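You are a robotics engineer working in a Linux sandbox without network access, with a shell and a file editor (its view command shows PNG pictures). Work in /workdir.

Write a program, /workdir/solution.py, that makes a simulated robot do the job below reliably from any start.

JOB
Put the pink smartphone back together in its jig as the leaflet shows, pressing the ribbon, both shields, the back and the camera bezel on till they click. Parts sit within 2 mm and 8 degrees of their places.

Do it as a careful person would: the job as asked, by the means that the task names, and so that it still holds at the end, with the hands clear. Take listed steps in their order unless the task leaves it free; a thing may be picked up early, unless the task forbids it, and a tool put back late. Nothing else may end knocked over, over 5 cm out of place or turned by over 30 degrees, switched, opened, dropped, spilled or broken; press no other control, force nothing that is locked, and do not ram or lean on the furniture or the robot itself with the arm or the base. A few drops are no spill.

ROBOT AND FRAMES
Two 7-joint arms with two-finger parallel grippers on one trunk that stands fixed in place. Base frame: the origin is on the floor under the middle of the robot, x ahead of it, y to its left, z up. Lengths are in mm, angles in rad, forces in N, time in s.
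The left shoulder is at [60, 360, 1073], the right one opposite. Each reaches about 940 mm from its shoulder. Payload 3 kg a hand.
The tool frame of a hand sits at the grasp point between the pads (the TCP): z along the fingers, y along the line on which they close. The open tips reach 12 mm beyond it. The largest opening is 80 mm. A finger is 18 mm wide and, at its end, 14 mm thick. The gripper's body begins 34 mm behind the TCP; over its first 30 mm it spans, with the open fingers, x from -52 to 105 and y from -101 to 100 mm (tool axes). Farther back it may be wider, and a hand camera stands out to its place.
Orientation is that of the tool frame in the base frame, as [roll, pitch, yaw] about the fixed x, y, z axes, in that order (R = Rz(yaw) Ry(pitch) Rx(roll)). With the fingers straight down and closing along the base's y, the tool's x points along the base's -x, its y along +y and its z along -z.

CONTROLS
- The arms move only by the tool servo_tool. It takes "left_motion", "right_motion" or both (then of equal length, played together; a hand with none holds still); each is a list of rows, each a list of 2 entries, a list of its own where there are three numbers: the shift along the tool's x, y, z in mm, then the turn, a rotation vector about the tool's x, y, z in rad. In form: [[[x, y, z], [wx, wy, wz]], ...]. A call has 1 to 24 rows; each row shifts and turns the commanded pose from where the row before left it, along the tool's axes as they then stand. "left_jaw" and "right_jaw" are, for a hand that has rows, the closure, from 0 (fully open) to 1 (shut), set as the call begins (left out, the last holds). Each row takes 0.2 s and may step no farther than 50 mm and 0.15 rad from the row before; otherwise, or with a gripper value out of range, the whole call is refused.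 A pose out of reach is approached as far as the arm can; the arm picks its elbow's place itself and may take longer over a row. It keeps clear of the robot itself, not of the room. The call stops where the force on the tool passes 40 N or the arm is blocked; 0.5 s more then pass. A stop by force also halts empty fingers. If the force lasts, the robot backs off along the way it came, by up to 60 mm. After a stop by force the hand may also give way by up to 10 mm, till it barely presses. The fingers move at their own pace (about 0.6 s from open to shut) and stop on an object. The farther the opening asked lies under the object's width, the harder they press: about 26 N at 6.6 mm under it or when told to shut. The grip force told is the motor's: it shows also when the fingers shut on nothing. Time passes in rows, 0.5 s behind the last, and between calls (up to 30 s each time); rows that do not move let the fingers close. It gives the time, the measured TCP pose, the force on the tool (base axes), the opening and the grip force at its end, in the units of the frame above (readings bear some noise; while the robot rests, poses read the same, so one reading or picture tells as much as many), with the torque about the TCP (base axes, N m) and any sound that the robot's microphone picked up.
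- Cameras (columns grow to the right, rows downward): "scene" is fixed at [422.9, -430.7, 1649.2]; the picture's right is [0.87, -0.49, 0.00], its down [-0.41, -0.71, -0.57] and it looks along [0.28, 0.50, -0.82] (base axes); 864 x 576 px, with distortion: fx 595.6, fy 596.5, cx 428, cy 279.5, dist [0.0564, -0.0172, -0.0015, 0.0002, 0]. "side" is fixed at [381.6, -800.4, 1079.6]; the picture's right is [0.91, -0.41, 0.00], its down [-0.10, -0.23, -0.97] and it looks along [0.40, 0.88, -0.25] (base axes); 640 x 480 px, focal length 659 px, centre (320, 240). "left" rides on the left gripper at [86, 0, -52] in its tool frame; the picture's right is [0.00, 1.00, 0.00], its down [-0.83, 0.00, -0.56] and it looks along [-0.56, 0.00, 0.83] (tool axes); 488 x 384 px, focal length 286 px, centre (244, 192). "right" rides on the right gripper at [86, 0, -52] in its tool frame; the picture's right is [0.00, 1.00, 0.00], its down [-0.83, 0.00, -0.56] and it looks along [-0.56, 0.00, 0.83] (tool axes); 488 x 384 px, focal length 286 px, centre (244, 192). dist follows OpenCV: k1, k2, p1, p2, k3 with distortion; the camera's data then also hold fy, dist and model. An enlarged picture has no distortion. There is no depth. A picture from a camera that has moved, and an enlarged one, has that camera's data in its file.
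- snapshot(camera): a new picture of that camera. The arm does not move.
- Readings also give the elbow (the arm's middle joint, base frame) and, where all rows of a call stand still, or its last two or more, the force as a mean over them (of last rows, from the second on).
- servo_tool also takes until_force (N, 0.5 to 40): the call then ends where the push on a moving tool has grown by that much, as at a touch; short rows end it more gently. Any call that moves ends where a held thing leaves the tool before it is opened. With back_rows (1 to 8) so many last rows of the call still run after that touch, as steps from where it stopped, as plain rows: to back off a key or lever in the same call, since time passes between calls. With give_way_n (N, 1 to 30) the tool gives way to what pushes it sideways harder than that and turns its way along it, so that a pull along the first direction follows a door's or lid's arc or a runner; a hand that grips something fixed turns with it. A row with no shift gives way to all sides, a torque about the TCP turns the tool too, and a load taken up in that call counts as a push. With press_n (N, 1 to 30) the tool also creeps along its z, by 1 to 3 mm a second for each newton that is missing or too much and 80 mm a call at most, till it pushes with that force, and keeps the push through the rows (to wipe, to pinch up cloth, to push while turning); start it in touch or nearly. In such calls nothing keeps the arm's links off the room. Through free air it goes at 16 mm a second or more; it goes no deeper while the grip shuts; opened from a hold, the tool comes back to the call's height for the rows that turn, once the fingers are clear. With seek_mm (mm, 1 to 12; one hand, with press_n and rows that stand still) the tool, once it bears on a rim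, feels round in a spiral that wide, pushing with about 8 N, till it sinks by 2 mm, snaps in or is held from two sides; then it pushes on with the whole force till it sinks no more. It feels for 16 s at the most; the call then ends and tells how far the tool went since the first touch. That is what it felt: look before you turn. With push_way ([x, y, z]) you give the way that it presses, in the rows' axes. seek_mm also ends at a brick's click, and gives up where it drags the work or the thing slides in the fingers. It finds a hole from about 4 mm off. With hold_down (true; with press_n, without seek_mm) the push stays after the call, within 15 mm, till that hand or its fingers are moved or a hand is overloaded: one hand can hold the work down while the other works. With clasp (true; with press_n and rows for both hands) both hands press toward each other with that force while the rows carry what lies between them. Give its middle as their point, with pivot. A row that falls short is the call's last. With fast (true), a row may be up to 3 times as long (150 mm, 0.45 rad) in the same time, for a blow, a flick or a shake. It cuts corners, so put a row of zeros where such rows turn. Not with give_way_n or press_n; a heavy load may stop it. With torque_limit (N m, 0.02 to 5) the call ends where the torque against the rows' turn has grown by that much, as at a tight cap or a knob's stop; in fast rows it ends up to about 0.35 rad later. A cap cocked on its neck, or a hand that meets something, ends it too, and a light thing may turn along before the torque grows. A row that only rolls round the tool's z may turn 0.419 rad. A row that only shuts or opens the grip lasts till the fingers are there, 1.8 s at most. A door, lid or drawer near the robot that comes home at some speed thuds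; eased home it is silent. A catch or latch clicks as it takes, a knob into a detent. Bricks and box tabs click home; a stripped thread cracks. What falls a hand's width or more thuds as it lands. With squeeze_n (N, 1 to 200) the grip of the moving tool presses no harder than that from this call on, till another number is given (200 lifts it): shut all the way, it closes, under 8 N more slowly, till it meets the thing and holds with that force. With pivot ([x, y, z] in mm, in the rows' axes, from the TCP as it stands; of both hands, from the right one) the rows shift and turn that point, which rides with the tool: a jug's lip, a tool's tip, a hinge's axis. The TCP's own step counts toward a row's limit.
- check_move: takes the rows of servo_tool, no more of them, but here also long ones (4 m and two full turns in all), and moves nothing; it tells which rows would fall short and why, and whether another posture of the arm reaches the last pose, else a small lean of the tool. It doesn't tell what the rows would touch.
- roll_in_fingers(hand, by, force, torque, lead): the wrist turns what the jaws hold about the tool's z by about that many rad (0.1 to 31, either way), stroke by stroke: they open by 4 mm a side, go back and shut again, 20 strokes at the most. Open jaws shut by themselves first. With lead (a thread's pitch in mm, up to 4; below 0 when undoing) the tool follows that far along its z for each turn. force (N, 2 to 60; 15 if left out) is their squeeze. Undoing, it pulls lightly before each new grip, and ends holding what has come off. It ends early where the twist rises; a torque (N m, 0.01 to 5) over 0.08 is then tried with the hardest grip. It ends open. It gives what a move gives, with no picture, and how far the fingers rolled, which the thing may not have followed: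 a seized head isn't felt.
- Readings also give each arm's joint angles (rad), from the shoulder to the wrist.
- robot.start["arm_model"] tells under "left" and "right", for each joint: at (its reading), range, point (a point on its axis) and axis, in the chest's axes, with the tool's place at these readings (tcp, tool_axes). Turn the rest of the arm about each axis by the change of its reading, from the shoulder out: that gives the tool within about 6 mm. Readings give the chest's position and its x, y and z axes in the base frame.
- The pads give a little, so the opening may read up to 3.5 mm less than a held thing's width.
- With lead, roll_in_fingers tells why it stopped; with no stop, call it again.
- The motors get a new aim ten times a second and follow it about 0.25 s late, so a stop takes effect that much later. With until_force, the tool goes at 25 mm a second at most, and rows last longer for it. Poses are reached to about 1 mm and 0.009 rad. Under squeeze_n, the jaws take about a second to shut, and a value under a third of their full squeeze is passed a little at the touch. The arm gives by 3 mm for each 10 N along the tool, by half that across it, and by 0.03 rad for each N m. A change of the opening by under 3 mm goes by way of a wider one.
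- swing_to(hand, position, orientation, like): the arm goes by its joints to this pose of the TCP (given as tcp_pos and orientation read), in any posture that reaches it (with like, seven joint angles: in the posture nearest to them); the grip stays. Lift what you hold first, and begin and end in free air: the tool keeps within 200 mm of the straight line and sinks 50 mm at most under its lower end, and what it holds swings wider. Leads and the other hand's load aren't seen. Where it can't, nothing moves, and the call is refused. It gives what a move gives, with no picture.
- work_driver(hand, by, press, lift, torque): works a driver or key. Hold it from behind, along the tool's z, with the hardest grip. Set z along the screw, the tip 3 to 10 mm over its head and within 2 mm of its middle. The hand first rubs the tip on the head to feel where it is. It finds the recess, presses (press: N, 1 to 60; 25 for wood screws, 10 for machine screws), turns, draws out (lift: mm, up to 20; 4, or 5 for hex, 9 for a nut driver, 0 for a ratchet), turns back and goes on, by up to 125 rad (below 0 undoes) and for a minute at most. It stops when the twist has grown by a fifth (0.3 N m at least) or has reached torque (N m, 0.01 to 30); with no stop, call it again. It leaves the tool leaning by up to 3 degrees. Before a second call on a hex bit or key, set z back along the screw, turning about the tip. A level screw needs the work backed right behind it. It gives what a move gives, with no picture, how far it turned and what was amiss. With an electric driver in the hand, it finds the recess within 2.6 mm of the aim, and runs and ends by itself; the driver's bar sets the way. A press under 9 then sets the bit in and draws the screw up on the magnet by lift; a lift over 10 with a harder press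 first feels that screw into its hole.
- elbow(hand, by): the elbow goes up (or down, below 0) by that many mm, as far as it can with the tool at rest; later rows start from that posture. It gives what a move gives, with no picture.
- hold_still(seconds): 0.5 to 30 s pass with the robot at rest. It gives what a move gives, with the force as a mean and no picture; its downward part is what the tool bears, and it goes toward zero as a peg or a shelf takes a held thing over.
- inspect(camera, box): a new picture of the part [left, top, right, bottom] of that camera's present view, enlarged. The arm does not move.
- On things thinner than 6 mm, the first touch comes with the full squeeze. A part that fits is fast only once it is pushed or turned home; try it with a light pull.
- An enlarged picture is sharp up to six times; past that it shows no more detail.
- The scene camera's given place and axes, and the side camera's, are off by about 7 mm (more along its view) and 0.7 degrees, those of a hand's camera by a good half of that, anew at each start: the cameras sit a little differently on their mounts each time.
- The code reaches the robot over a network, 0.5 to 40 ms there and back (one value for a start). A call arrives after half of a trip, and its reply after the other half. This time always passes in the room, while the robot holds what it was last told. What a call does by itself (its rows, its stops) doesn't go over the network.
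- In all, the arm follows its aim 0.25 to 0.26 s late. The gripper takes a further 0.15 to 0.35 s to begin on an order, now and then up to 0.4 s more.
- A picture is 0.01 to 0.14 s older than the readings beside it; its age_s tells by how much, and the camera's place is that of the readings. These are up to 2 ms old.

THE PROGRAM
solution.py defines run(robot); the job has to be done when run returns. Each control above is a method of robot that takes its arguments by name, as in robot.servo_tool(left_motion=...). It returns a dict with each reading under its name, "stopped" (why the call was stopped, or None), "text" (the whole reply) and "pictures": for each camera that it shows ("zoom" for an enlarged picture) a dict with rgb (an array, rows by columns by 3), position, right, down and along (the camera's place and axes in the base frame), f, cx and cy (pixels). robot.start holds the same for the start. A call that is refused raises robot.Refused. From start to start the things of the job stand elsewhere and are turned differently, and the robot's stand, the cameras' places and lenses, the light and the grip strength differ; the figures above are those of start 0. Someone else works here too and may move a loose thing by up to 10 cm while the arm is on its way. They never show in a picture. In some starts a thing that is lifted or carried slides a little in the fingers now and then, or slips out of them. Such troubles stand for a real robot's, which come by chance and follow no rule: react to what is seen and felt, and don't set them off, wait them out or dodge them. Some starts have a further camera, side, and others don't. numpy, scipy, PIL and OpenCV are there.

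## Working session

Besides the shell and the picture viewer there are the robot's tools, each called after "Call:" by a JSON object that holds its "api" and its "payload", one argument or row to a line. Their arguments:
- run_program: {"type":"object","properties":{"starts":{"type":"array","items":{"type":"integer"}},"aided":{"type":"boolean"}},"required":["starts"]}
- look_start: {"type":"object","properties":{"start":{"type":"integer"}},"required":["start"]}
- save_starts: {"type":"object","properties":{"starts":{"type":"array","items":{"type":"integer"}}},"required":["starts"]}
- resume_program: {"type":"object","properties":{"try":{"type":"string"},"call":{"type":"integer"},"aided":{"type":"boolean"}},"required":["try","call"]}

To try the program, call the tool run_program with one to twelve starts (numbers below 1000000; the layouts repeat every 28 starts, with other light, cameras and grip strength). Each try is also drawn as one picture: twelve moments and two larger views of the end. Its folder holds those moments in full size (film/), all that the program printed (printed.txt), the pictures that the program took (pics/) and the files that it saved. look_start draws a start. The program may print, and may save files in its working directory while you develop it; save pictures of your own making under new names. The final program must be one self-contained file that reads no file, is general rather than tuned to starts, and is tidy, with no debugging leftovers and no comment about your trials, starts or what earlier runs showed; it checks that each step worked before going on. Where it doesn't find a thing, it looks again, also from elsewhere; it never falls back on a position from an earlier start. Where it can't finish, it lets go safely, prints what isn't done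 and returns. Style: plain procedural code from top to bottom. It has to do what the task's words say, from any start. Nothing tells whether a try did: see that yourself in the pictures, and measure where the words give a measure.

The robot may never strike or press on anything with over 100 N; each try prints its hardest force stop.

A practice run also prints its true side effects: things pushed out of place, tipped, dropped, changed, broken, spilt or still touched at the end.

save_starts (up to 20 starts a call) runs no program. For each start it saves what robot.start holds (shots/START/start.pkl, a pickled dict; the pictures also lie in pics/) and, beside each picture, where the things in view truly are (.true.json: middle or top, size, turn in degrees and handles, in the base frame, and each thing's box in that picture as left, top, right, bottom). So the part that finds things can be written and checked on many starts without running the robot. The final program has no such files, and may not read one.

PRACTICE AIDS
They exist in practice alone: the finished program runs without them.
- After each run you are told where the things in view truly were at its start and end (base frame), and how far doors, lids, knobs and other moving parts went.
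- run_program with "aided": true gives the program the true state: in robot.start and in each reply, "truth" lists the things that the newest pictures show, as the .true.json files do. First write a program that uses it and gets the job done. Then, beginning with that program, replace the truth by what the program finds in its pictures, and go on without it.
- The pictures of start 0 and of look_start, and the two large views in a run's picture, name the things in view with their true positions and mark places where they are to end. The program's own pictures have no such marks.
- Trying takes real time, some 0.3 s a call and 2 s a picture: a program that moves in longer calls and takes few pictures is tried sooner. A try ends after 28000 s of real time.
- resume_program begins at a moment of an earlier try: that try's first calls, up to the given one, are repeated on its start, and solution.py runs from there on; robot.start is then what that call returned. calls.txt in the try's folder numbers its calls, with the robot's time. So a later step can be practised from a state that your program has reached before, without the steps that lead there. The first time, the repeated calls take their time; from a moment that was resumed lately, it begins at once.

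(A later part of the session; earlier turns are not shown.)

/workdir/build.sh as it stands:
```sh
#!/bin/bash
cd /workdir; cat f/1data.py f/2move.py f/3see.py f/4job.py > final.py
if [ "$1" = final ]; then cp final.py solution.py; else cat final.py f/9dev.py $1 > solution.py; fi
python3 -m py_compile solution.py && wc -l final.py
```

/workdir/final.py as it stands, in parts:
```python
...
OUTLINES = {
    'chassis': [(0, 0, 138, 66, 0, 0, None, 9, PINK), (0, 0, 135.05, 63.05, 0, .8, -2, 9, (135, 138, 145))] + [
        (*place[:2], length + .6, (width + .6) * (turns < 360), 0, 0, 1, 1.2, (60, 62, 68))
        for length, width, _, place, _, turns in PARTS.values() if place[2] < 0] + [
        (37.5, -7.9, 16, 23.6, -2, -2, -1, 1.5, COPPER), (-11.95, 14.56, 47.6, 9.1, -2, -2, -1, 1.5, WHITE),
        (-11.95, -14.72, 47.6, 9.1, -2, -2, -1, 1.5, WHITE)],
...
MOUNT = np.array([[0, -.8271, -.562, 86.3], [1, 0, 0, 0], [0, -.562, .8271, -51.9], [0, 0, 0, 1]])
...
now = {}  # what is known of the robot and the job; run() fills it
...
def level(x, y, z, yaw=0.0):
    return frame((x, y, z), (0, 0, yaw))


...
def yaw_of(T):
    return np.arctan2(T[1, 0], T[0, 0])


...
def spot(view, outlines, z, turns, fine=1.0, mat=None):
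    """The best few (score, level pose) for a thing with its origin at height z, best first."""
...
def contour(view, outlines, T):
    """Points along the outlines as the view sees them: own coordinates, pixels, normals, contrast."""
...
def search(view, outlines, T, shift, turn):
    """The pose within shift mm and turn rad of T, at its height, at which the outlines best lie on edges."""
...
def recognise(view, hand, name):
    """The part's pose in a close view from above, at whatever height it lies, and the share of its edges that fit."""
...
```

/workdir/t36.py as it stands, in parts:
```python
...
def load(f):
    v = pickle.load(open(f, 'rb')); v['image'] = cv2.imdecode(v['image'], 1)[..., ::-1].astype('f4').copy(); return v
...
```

View /workdir/v/a.png

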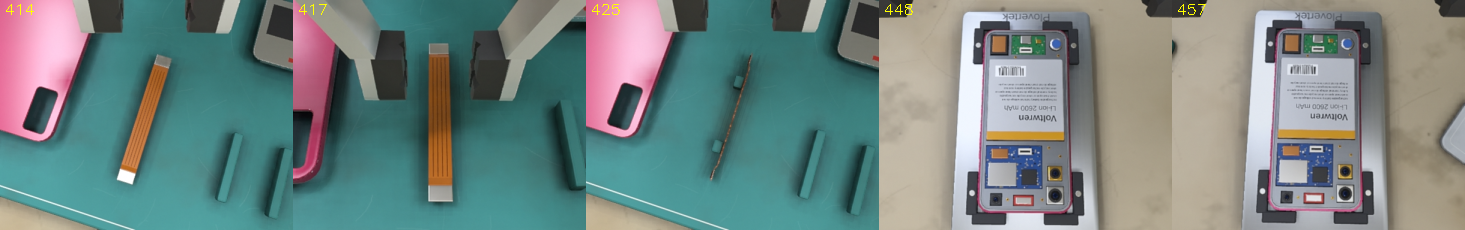

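```bash
cd /workdir && for d in runs/0[5-8]*; do if [ -f $d/log.txt ]; then grep -H "left the tool" $d/log.txt | cut -c1-220 | while read l; do f=${l%%:*}; n=$(grep -n "left the tool" $f | head -1 | cut -d: -f1); p=$(head -$n $f | grep "==" | tail -1 | sed 's/.*== //'); echo "$p | ${l}" | sed 's/runs.//; s/.log.txt//; s/a held thing.*<\(.*\)>/<\1>/' | cut -c1-200; done; fi; done | sort | head -80
```

```text
 | 055_start92: 367 c0  !  stopped in row 1 (left hand): the held thing left the tool; the commanded pose is now the  <730.6 225.0 788.1 y14.2 t14.3> w 7.80 F (-0.10 0.40 0.50)
 | 060_start92: 460 c0  !  stopped in row 3 (left hand): the held thing left the tool; the commanded pose is now the  <720.8 205.5 791.6 y14.2 t14.6> w 7.60 F (-0.90 -1.20 0.40)
 | 062_start92: 430 c0  !  stopped in row 5 (left hand): the held thing left the tool; the commanded pose is now the  <731.6 223.1 789.3 y14.4 t14.3> w 7.10 F (-0.90 0.50 0.20)
 | 063_start92: 533 c0  !  stopped in row 5 (left hand): the held thing left the tool; the commanded pose is now the  <731.7 224.6 788.7 y14.2 t14.3> w 6.40 F (0.00 0.20 0.60)
 | 080_start105: 506 c0  !  stopped in row 3 (right hand): the held thing left the tool; the commanded pose is now the <736.3 -276.9 766.0 y4.0 t14.1> w 9.40 F (-0.70 0.50 -0.30)
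 | 081_start105: 975 c0  !  stopped in row 1 (right hand): the held thing left the tool; the commanded pose is now the <735.9 -279.0 765.5 y4.0 t14.3> w 9.70 F (-0.30 0.70 -0.80)
 | 083_start105: 773 c0  !  stopped in row 5 (right hand): the held thing left the tool; the commanded pose is now the <735.3 -279.0 765.4 y4.2 t14.2> w 6.30 F (-0.10 -0.10 -0.50)
back | 077_start137: 604 c445 .. travel stopped in row 10 (right hand): the held thing left the tool; the commanded pose is now the measured one <691.7 -78.8 797.6 y-0.1 t14.2> <731.2 -167.8 797.1 y8.
back | 077_start137: 604 c445 ... !  stopped in row 10 (right hand): the held thing left the tool; the commanded pose is now th <731.2 -167.8 797.1 y8.3 t14.4> w 62.10 F (-0.80 2.30 0.80)
battery | 054_start87: 598 c466 .. travel stopped in row 8 (right hand): the held thing left the tool; the commanded pose is now the measured one <630.7 -23.2 795.2 y-0.3 t14.4> <714.1 -113.5 792.5 y-
battery | 054_start87: 598 c466 ... !  stopped in row 8 (right hand): the held thing left the tool; the commanded pose is now the <714.1 -113.5 792.5 y-8.2 t14.5> w 52.60 F (-0.60 0.80 -0.60)
battery | 054_start96: 540 c397 .. travel stopped in row 10 (right hand): the held thing left the tool; the commanded pose is now the measured one <629.7 27.2 795.9 y0.3 t14.7> <688.4 -11.3 796.7 y-0.
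battery | 054_start96: 540 c397 ... !  stopped in row 10 (right hand): the held thing left the tool; the commanded pose is now th <688.4 -11.3 796.7 y-0.4 t14.8> w 63.50 F (-0.10 1.50 1.50)
battery | 054_start96: 578 c431 .. !  stopped in row 4 (right hand): the held thing left the tool; the commanded pose is now the <808.2 -76.1 774.1 y-3.3 t19.1> w 52.90 F (-0.40 0.70 0.00)
battery | 054_start97: 452 c344 .. travel stopped in row 9 (right hand): the held thing left the tool; the commanded pose is now the measured one <630.5 -72.6 796.2 y0.1 t14.5> <644.3 -76.3 795.6 y-0.
battery | 054_start97: 452 c344 ... !  stopped in row 9 (right hand): the held thing left the tool; the commanded pose is now the <644.3 -76.3 795.6 y-0.5 t14.9> w 52.00 F (-1.00 1.20 0.80)
battery | 070_start130: 552 c400 .. travel stopped in row 10 (right hand): the held thing left the tool; the commanded pose is now the measured one <683.6 -73.1 795.6 y0.1 t14.6> <685.8 -80.4 793.3 y0
battery | 070_start130: 552 c400 ... !  stopped in row 10 (right hand): the held thing left the tool; the commanded pose is now th <685.8 -80.4 793.3 y0.8 t14.6> w 56.90 F (0.10 0.00 0.70)
battery | 085_start141: 521 c381 .. !  stopped in row 3 (right hand): the held thing left the tool; the commanded pose is now the <631.6 -21.2 778.0 y0.1 t14.4> w 59.50 F (0.00 0.10 0.00)
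battery | 085_start150: 576 c433 .. !  stopped in row 3 (right hand): the held thing left the tool; the commanded pose is now the <635.0 -20.2 778.9 y0.2 t15.0> w 58.70 F (-0.40 0.90 0.00)
battery | 085_start154: 623 c455 .. travel stopped in row 6 (right hand): the held thing left the tool; the commanded pose is now the measured one <631.3 75.6 796.2 y0.4 t14.7> <667.4 49.7 798.0 y3.1 
battery | 085_start154: 623 c455 ... !  stopped in row 6 (right hand): the held thing left the tool; the commanded pose is now the <667.4 49.7 798.0 y3.1 t14.9> w 52.70 F (-1.20 2.20 0.30)
black camera | 054_start90: 342 c264 .. !  stopped in row 5 (left hand): the held thing left the tool; the commanded pose is now the  <750.3 -33.5 773.1 y88.8 t2.9> w 4.20 F (-0.10 0.20 -0.10)
gold camera | 085_start152: 185 c104 .. travel stopped in row 11 (left hand): the held thing left the tool; the commanded pose is now the measured one <684.8 130.8 796.6 y-0.2 t14.5> <686.2 129.5 798.
gold camera | 085_start152: 185 c104 ... !  stopped in row 11 (left hand): the held thing left the tool; the commanded pose is now the <686.2 129.5 798.9 y-0.3 t14.7> w 7.80 F (0.10 0.10 0.20)
gold camera | 085_start152: 908 c644 .. travel stopped in row 7 (left hand): the held thing left the tool; the commanded pose is now the measured one <692.0 134.7 800.8 y0.5 t14.6> <719.9 189.7 799.2 
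gold camera | 085_start152: 908 c644 ... !  stopped in row 7 (left hand): the held thing left the tool; the commanded pose is now the  <719.9 189.7 799.2 y11.8 t14.5> w 13.80 F (-0.20 -1.60 0.90)
logic board | 066_start107: 117 c62 .. settle 1 [-0.15 0.14 0.58 | -0.4 0.2 -0.0] stopped in row 3 (left hand): the held thing left the tool; the commanded pose is now the measured one
logic board | 066_start107: 117 c62 ... !  stopped in row 3 (left hand): the held thing left the tool; the commanded pose is now the  <682.2 71.4 775.3 y0.2 t14.0> w 37.20 F (-0.70 0.00 1.00)
logic board | 066_start107: 146 c81 .. travel stopped in row 9 (left hand): the held thing left the tool; the commanded pose is now the measured one <687.0 130.3 796.6 y0.2 t14.4> <708.6 229.6 794.2 y
logic board | 066_start107: 146 c81 ... !  stopped in row 9 (left hand): the held thing left the tool; the commanded pose is now the  <708.6 229.6 794.2 y32.5 t14.8> w 7.60 F (0.20 -0.20 1.20)
logic board | 066_start92: 108 c57 .. travel stopped in row 12 (left hand): the held thing left the tool; the commanded pose is now the measured one <681.7 15.7 795.1 y-0.1 t14.4> <688.7 27.8 796.3 y0
logic board | 066_start92: 108 c57 ... !  stopped in row 12 (left hand): the held thing left the tool; the commanded pose is now the <688.7 27.8 796.3 y0.4 t14.3> w 35.70 F (-0.60 0.30 0.80)
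loudspeaker | 066_start101: 408 c296 .. !  stopped in row 4 (left hand): the held thing left the tool; the commanded pose is now the  <790.4 199.6 768.3 y-4.0 t14.6> w 13.30 F (0.80 -0.30 -0.20)
loudspeaker | 070_start124: 407 c279 .. travel stopped in row 14 (left hand): the held thing left the tool; the commanded pose is now the measured one <587.3 88.7 795.6 y0.1 t14.1> <604.0 103.8 795.9 
loudspeaker | 070_start124: 407 c279 ... !  stopped in row 14 (left hand): the held thing left the tool; the commanded pose is now the <604.0 103.8 795.9 y2.0 t14.2> w 8.90 F (-0.50 -1.80 0.40)
ribbon | 070_start133: 445 c311 .. travel stopped in row 8 (right hand): the held thing left the tool; the commanded pose is now the measured one <629.8 0.0 797.9 y-0.4 t14.6> <669.6 -104.1 797.4 y1.5
ribbon | 070_start133: 445 c311 ... !  stopped in row 8 (right hand): the held thing left the tool; the commanded pose is now the <669.6 -104.1 797.4 y1.5 t14.6> w 8.30 F (-1.80 2.90 0.40)
ribbon | 074_start105:1483 c1152 . !  stopped in row 5 (right hand): the held thing left the tool; the commanded pose is now the <735.4 -278.2 765.9 y4.2 t14.8> w 7.20 F (-0.60 0.00 0.00)
ribbon | 085_start143: 568 c402 .. travel stopped in row 12 (right hand): the held thing left the tool; the commanded pose is now the measured one <632.9 -0.3 798.0 y0.2 t14.2> <647.9 -32.6 796.9 y-1.
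ribbon | 085_start143: 568 c402 ... !  stopped in row 12 (right hand): the held thing left the tool; the commanded pose is now th <647.9 -32.6 796.9 y-1.8 t14.4> w 5.50 F (-0.40 1.00 0.10)
silver camera | 066_start90: 223 c156 .. !  stopped in row 3 (left hand): the held thing left the tool; the commanded pose is now the  <778.2 243.2 768.2 y9.4 t14.3> w 11.60 F (0.40 0.20 0.40)
silver camera | 070_start134: 246 c173 .. travel stopped in row 11 (left hand): the held thing left the tool; the commanded pose is now the measured one <698.8 131.3 795.9 y-0.1 t14.4> <697.1 128.0 79
silver camera | 070_start134: 246 c173 ... !  stopped in row 11 (left hand): the held thing left the tool; the commanded pose is now the <697.1 128.0 795.2 y0.0 t14.6> w 9.00 F (-0.30 0.80 -0.30)
silver camera | 070_start134: 331 c238 .. travel stopped in row 9 (left hand): the held thing left the tool; the commanded pose is now the measured one <670.5 82.3 795.5 y90.0 t14.1> <704.6 215.6 793.
silver camera | 070_start134: 331 c238 ... !  stopped in row 9 (left hand): the held thing left the tool; the commanded pose is now the  <704.6 215.6 793.0 y74.4 t14.1> w 3.20 F (-1.20 -2.60 0.30)
socket board | 067_start110: 332 c221 .. !  stopped in row 5 (left hand): the held thing left the tool; the commanded pose is now the  <766.9 197.7 787.2 y13.8 t14.7> w 22.50 F (0.10 -0.20 0.70)
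```

```bash
cd /workdir && cat runs/086_start161/printed.txt | head; sed -n 315,350p runs/086_start161/calls.txt | tr '\n' ';'; ls runs/086_start161/pics | sed -n '60,140p' | tr '\n' ' '; cat runs/086_start161/pics/346*.json | head -c 1200; cat mkres.py
```

```text
Not done: the battery is not to be found; the battery is not fitted; the ribbon is not fitted; the lower shield is not fitted; the upper shield is not fitted; the back is not fitted; the bezel is not fitted
315 458.3 s inspect;316 467.7 s servo_tool;317 467.7 s inspect;318 474.8 s servo_tool;319 474.9 s inspect;320 477.9 s servo_tool;321 477.9 s inspect;322 481.6 s servo_tool;323 481.6 s inspect;324 484.9 s servo_tool;325 484.9 s inspect;326 493.3 s servo_tool;327 493.4 s inspect;328 500.9 s servo_tool;329 500.9 s inspect;330 503.6 s servo_tool;331 503.6 s inspect;332 508.4 s servo_tool;333 508.4 s inspect;334 513.4 s servo_tool;335 514.4 s servo_tool;336 516.7 s swing_to;337 519.1 s servo_tool;338 519.1 s inspect;339 523.9 s servo_tool;340 524.8 s servo_tool;341 527.2 s swing_to;342 530.7 s servo_tool;343 530.7 s inspect;344 538.5 s servo_tool;345 538.6 s inspect;346 540.7 s servo_tool;347 540.7 s inspect;348 544.6 s servo_tool;349 544.6 s inspect;350 548.6 s servo_tool;085_zoom.png 087_zoom.json 087_zoom.png 090_zoom.json 090_zoom.png 093_zoom.json 093_zoom.png 106_zoom.json 106_zoom.png 109_zoom.json 109_zoom.png 111_zoom.json 111_zoom.png 122_zoom.json 122_zoom.png 127_zoom.json 127_zoom.png 129_zoom.json 129_zoom.png 132_zoom.json 132_zoom.png 134_zoom.json 134_zoom.png 137_zoom.json 137_zoom.png 142_zoom.json 142_zoom.png 145_zoom.json 145_zoom.png 148_zoom.json 148_zoom.png 150_zoom.json 150_zoom.png 154_zoom.json 154_zoom.png 156_zoom.json 156_zoom.png 159_zoom.json 159_zoom.png 162_zoom.json 162_zoom.png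 171_zoom.json 171_zoom.png 174_zoom.json 174_zoom.png 176_zoom.json 176_zoom.png 187_zoom.json 187_zoom.png 202_zoom.json 202_zoom.png 207_zoom.json 207_zoom.png 209_zoom.json 209_zoom.png 211_zoom.json 211_zoom.png 214_zoom.json 214_zoom.png 220_zoom.json 220_zoom.png 223_zoom.json 223_zoom.png 225_zoom.json 225_zoom.png 228_zoom.json 228_zoom.png 233_zoom.json 233_zoom.png 235_zoom.json 235_zoom.png 237_zoom.json 237_zoom.png 240_zoom.json 240_zoom.png 245_zoom.json 245_zoom.png 248_zoom.json 248_zoom.png 250_zoom.json 250_zoom.png {"position": [648.8, -19.3, 921.1], "right": [0.0026, -1.0, 0.0025], "down": [-0.967, -0.0018, 0.2549], "along": [-0.2549, -0.003, -0.967], "f": 516.9, "cx": 240.4, "cy": 248.0, "age_s": 0.028}# usage: python3 mkres.py RUN nNNN  -> prints a python snippet that rebuilds `now` as it stood at that view
import sys, glob, pickle, numpy as np
run, tag = sys.argv[1:3]
cams = {}; st = None
for f in sorted(glob.glob(f'runs/{run}/n*.pkl')):
    v = pickle.load(open(f, 'rb'))
    st = v['state']
    if 'calibra' not in f and 'inspect' in f: cams[st['hand']] = np.linalg.inv(v['tool']) @ v['eye']
    if f.split('/')[-1].startswith(tag): break
r = lambda a: 'np.array(%s)' % np.round(a, 6).tolist()
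print(f"""def restore(robot):
    now.update(reading=robot.hold_still(seconds=.5), snaps={sum(n in ('ribbon','lower shield','upper shield','back','bezel') for n in st['fitted'])}, pops=0, hand={st['hand']!r}, phone={r(st['phone'])}, pulled=128.0,
               camera={{{', '.join(f'{h!r}: {r(c)}' for h, c in cams.items())}}}, deck={ {h: round(float(z), 2) for h, z in st['deck'].items()} },
               gaps={{hand: [] for hand in SIDE}}, yaw=dict.fromkeys(SIDE, 0), seen={{}}, fitted={st['fitted']})
""")
```

```bash
cd /workdir && python3 - <<'E'
import glob,re,collections
sl=collections.defaultdict(list); n=collections.Counter(); dr=collections.defaultdict(list)
for f in sorted(glob.glob('runs/0[2-8]*/log.txt')):
    part=None; 
    L=open(f).read().split('\n')
    if not L or 'spot_phone' not in ''.join(L[:6]): continue
    for l in L:
        m=re.search(r'== (.*)',l)
        if m: part=m.group(1)
        if re.search(r' grasp \[',l): n[part]+=1
        if 'SLID' in l: sl[part].append(f.split('/')[1][:3]+'_'+f.split('/')[1][9:]+re.search(r'SLID (\[.*?\])',l).group(1))
        if ' ! ' in l and 'left the tool' in l: dr[part].append(f.split('/')[1][:3]+'_'+f.split('/')[1][9:]+' '+re.search(r'<.*> w [\d.]+',l).group(0))
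for p in n:
    print(p,n[p],'slid',len(sl[p]),'drops',len(dr[p]))
    for s in sl[p][:8]: print('     S',s)
    for s in dr[p]: print('     D',s)
E
```

```text
logic board 139 slid 3 drops 2
     S 044_16[0.36 -0.02 -0.54 | 0.1 -2.2 0.0]
     S 044_23[0.26 -0.03 -2.22 | -0.1 -0.6 -0.1]
     S 069_121[0.60 -0.03 -1.72 | 0.1 -2.1 0.0]
     D 066_107 <682.2 71.4 775.3 y0.2 t14.0> w 37.20
     D 066_92 <688.7 27.8 796.3 y0.4 t14.3> w 35.70
gold camera 139 slid 4 drops 2
     S 044_2[0.07 -0.03 -1.35 | 0.0 -1.5 0.0]
     S 044_3[-0.00 -0.03 -1.46 | 0.0 -1.8 0.0]
     S 046_24[0.11 -0.02 -1.31 | 0.0 -2.4 -0.0]
     S 085_156[-0.04 -0.00 -1.45 | -0.0 -1.7 0.0]
     D 066_107 <708.6 229.6 794.2 y32.5 t14.8> w 7.60
     D 085_152 <686.2 129.5 798.9 y-0.3 t14.7> w 7.80
silver camera 138 slid 10 drops 3
     S 036_1[-0.23 -0.00 -1.77 | -0.0 -2.1 0.0]
     S 046_24[-0.14 -0.01 -2.11 | -0.0 -1.5 0.0]
     S 048_37[-0.06 -0.01 -1.41 | 0.0 -1.3 0.0]
     S 048_66[0.09 -0.01 -1.42 | 0.0 -1.9 0.0]
     S 054_96[0.04 -0.01 -1.36 | -0.0 -2.1 -0.0]
     S 069_117[-0.14 0.03 -0.38 | -0.0 -2.3 -0.0]
     S 069_118[-0.27 -0.03 -1.11 | 0.0 -1.0 0.0]
     S 069_121[-0.02 -0.00 -1.03 | -0.0 -2.3 -0.0]
     D 030_1 <698.4 67.3 796.3 y0.3 t13.7> w 7.90
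     D 066_90 <778.2 243.2 768.2 y9.4 t14.3> w 11.60
     D 070_134 <697.1 128.0 795.2 y0.0 t14.6> w 9.00
earpiece 138 slid 9 drops 2
     S 066_106[-0.01 -1.32 -0.06 | -6.1 -0.0 0.0]
     S 066_106[0.03 0.18 -0.06 | -6.9 -0.0 -0.0]
     S 066_107[-0.05 0.06 -0.35 | 0.1 -0.0 0.0]
     S 068_102[0.03 0.21 -0.77 | 0.1 0.0 0.0]
     S 070_133[-0.01 0.18 -0.89 | 0.1 -0.0 0.0]
     S 077_136[0.02 0.14 0.12 | -6.7 0.0 0.0]
     S 077_136[0.01 -0.39 0.03 | 0.9 0.0 0.0]
     S 077_137[0.32 0.07 -0.56 | 3.4 0.0 0.0]
     D 046_46 <682.0 242.9 767.5 y16.8 t14.4> w 13.00
     D 070_134 <704.6 215.6 793.0 y74.4 t14.1> w 3.20
black camera 145 slid 27 drops 2
     S 044_13[-0.02 0.00 -0.35 | -0.0 -4.7 0.0]
     S 044_15[-0.03 0.01 -0.47 | -0.0 -6.3 -0.0]
     S 044_2[-0.08 -0.01 -0.42 | 0.0 -5.8 0.0]
     S 046_46[-0.04 -0.05 -0.43 | 0.0 -5.1 0.0]
     S 046_53[-0.04 -0.03 -0.27 | 0.0 -2.5 -0.0]
     S 048_56[-0.15 0.08 -0.16 | -0.0 -2.0 -0.0]
     S 048_57[-0.20 0.04 0.43 | -0.0 3.9 0.0]
     S 048_57[0.11 -0.04 -0.90 | 0.0 -7.2 0.0]
     D 048_37 <706.9 100.7 794.3 y0.4 t14.7> w 4.40
     D 054_90 <750.3 -33.5 773.1 y88.8 t2.9> w 4.20
socket board 131 slid 3 drops 1
     S 044_23[0.95 -0.00 -0.19 | 0.0 -0.8 0.0]
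     S 048_59[0.06 0.03 0.22 | -0.1 1.9 -0.0]
     S 070_134[0.81 0.07 -0.35 | 0.0 -0.9 0.0]
     D 067_110 <766.9 197.7 787.2 y13.8 t14.7> w 22.50
loudspeaker 131 slid 20 drops 3
     S 044_10[0.27 -0.03 -0.07 | 0.0 0.0 0.0]
     S 044_11[1.19 0.06 0.33 | -0.0 -0.8 -0.0]
     S 046_50[0.20 -0.36 0.02 | 0.0 5.7 0.0]
     S 049_72[-0.07 -0.02 -0.18 | 0.0 5.1 -0.0]
     S 049_72[-0.07 -0.01 -0.03 | -0.0 -4.9 -0.0]
     S 054_87[1.90 0.17 0.36 | -0.0 3.0 -0.0]
     S 054_87[-1.10 -0.02 -0.23 | 0.0 -0.2 0.0]
     S 054_92[0.15 -0.05 -0.06 | 0.0 5.1 0.0]
     D 049_70 <891.3 339.2 766.6 y1.8 t14.1> w 13.30
     D 066_101 <790.4 199.6 768.3 y-4.0 t14.6> w 13.30
     D 070_124 <604.0 103.8 795.9 y2.0 t14.2> w 8.90
coin motor 128 slid 4 drops 2
     S 044_23[0.18 0.03 -1.19 | -0.0 0.1 0.0]
     S 046_34[-0.26 0.05 0.25 | -0.0 -0.5 -0.0]
     S 048_66[-1.76 0.02 -0.06 | -0.0 1.7 0.0]
     S 066_107[0.22 0.09 -0.13 | 0.0 -3.7 0.0]
     D 044_16 <587.6 51.4 774.6 y0.2 t14.8> w 7.90
     D 049_71 <585.9 24.2 795.9 y0.4 t14.2> w 5.90
battery 136 slid 2 drops 13
     S 036_5[-0.04 0.03 0.46 | 0.0 -0.1 0.1]
     S 044_11[-0.29 -0.04 -2.83 | 0.0 0.2 0.0]
     D 036_1 <634.9 -74.9 795.9 y0.2 t15.0> w 53.00
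     D 036_5 <685.8 25.4 796.1 y-0.5 t15.4> w 53.10
     D 036_5 <760.4 -28.0 794.1 y-13.6 t18.3> w 53.30
     D 048_56 <708.8 -5.4 796.3 y4.8 t14.5> w 52.70
     D 049_62 <715.3 -115.7 793.0 y0.4 t14.2> w 52.40
     D 054_87 <714.1 -113.5 792.5 y-8.2 t14.5> w 52.60
     D 054_96 <688.4 -11.3 796.7 y-0.4 t14.8> w 63.50
     D 054_96 <808.2 -76.1 774.1 y-3.3 t19.1> w 52.90
     D 054_97 <644.3 -76.3 795.6 y-0.5 t14.9> w 52.00
     D 070_130 <685.8 -80.4 793.3 y0.8 t14.6> w 56.90
     D 085_141 <631.6 -21.2 778.0 y0.1 t14.4> w 59.50
     D 085_150 <635.0 -20.2 778.9 y0.2 t15.0> w 58.70
     D 085_154 <667.4 49.7 798.0 y3.1 t14.9> w 52.70
ribbon 119 slid 5 drops 6
     S 070_124[0.92 -0.05 0.09 | 0.0 -1.1 -0.1]
     S 070_134[0.50 -0.05 0.08 | 0.0 -0.6 -0.1]
     S 077_136[0.63 0.01 -0.19 | -0.0 1.0 -0.0]
     S 077_136[-3.62 -0.01 -1.23 | -0.0 4.6 -0.0]
     S 077_136[-0.21 0.01 -1.24 | 0.0 -2.5 -0.0]
     D 044_11 <633.1 30.6 780.1 y6.1 t14.2> w 7.40
     D 044_11 <632.5 31.1 776.9 y6.3 t14.4> w 8.10
     D 044_11 <633.2 29.4 781.0 y6.3 t13.9> w 7.80
     D 070_133 <669.6 -104.1 797.4 y1.5 t14.6> w 8.30
     D 074_105 <735.4 -278.2 765.9 y4.2 t14.8> w 7.20
     D 085_143 <647.9 -32.6 796.9 y-1.8 t14.4> w 5.50
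lower shield 117 slid 5 drops 1
     S 046_50[0.50 0.04 -1.74 | -0.1 1.6 -0.0]
     S 048_56[0.04 -0.01 0.17 | -0.1 -2.0 -0.0]
     S 049_63[0.38 0.02 -1.72 | -0.0 0.9 -0.0]
     S 066_107[0.29 0.03 -2.96 | 0.0 0.4 0.0]
     S 066_107[0.24 0.02 -2.72 | -0.0 -0.5 -0.0]
     D 046_11 <586.7 -30.4 797.9 y0.3 t14.5> w 56.70
upper shield 106 slid 0 drops 2
     D 044_13 <686.1 -77.9 796.1 y0.1 t14.5> w 40.70
     D 046_17 <735.9 23.0 793.8 y0.5 t13.9> w 53.80
back 107 slid 2 drops 5
     S 048_24[0.03 -0.16 -1.93 | -0.1 0.1 -0.1]
     S 070_130[0.16 -0.01 -2.27 | -0.1 -0.8 0.1]
     D 046_17 <693.1 32.2 783.3 y0.7 t15.1> w 61.60
     D 046_46 <741.8 -188.7 797.4 y10.0 t14.4> w 63.00
     D 048_37 <698.3 -100.7 796.5 y4.8 t14.7> w 75.80
     D 048_37 <705.8 -123.4 786.7 y12.3 t19.5> w 59.90
     D 077_137 <731.2 -167.8 797.1 y8.3 t14.4> w 62.10
bezel 103 slid 3 drops 1
     S 044_23[0.54 0.00 -1.42 | 0.0 -1.0 -0.0]
     S 046_11[0.47 -0.01 -0.50 | 0.0 -0.3 -0.0]
     S 049_62[0.46 -0.03 0.51 | 0.0 -0.5 -0.0]
     D 085_152 <719.9 189.7 799.2 y11.8 t14.5> w 13.80
```

```bash
cd /workdir && cat t36.py | head -30; cat > pv.py <<'E'
import json, cv2, numpy as np
exec(open('/workdir/final.py').read())
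np.set_printoptions(precision=2, suppress=True, linewidth=200)
def pview(run, n):
    j = json.load(open(f'/workdir/runs/{run}/pics/{n:03d}_zoom.json')); im = cv2.imread(f'/workdir/runs/{run}/pics/{n:03d}_zoom.png')[..., ::-1]
    eye = np.eye(4); eye[:3, :3] = Rotation.from_matrix(np.array([j[k] for k in ('right', 'down', 'along')]).T).as_matrix(); eye[:3, 3] = j['position']
    return {'image': cv2.GaussianBlur(im.astype('f4'), (0, 0), .9), 'tool': eye @ inv(MOUNT), 'screens': [], 'eye': eye, 'f': j['f'], 'c': np.array([j['cx'], j['cy']]) - .5}
def fmt(x):
    return '<%.1f %.1f %.1f y%.1f t%.1f>' % (*x[:3, 3], np.degrees(yaw_of(x)), np.degrees(np.arccos(min(1, abs(x[2, 2])))))
def draw(v, o, T):
    im = np.clip(v['image'][..., ::-1], 0, 255).astype('u1').copy()
    if T is not None:
        for p in contour(v, o, T)[1]: cv2.circle(im, tuple(np.round(p * 16).astype(int)), 14, (0, 255, 0), -1, cv2.LINE_AA, 4)
    return im[::-1, ::-1]
now.update(deck={'left': 759, 'right': 759}, fitted=[], phone=level(0, 0, 759))
E
./build.sh >/dev/null; python3 - <<'E'
exec(open('/workdir/pv.py').read())
import time
ims=[]
for n in (346,353,375):
    try: v=pview('086_start161',n)
    except Exception as e: print(n,e); continue
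    t=time.time(); s=spot(v,OUTLINES['battery'],753,1,fine=1.5); print(n,[(round(a,2),fmt(T)) for a,T in s], time.time()-t)
    t=time.time(); T,sh=recognise(v,'right','battery'); print(fmt(T),sh,time.time()-t)
    ims.append(draw(v,OUTLINES['battery'],T))
cv2.imwrite('v/a.png',np.hstack(ims))
E
./build.sh final
```

```text
import pickle, glob, sys, time
exec(open('final.py').read())
np.set_printoptions(precision=2, suppress=True, linewidth=200)
def load(f):
    v = pickle.load(open(f, 'rb')); v['image'] = cv2.imdecode(v['image'], 1)[..., ::-1].astype('f4').copy(); return v
if __name__ == '__main__':
  outlines, free = OUTLINES['chassis'], (20, 20, 20, .03, .03, .1)
  for f in sorted(glob.glob('runs/077_start141/n00[1-6]*.pkl')):
    v = load(f); P = v['state']['phone']; out = []
    for rise in (-24, -16, -8, 0, 8, 16, 24):
        t = time.time()
        T, _ = refine([v], outlines, search(v, outlines, along_sight(v, P, rise), 22, .08), free, (12, 10, 8, 6))
        T, share = refine([v], outlines, T, free, (4, 3, 2, 2))
        out.append('%d: %.2f z%.0f' % (rise, share, T[2, 3]))
    print(f[-16:], ' | '.join(out), '%.2fs' % (time.time() - t))
346 [(0.82, '<625.0 -34.9 753.0 y0.0 t0.0>'), (0.37, '<627.5 -67.5 753.0 y7.0 t0.0>')] 1.0111901760101318
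<625.5 -30.2 759.7 y6.0 t0.1> 0.5603448275862069 2.9819061756134033
353 [(0.78, '<625.4 -34.0 753.0 y0.0 t0.0>'), (0.36, '<627.3 -66.7 753.0 y7.0 t0.0>')] 1.0332245826721191
<625.1 -31.6 753.2 y0.1 t0.2> 0.4827586206896552 2.1748430728912354
375 [(0.76, '<625.5 -34.2 753.0 y0.0 t0.0>'), (0.34, '<627.6 -66.1 753.0 y7.0 t0.0>')] 1.1327049732208252
<625.0 -31.3 752.6 y-0.7 t0.4> 0.5948275862068966 2.603577136993408
1083 final.py
```

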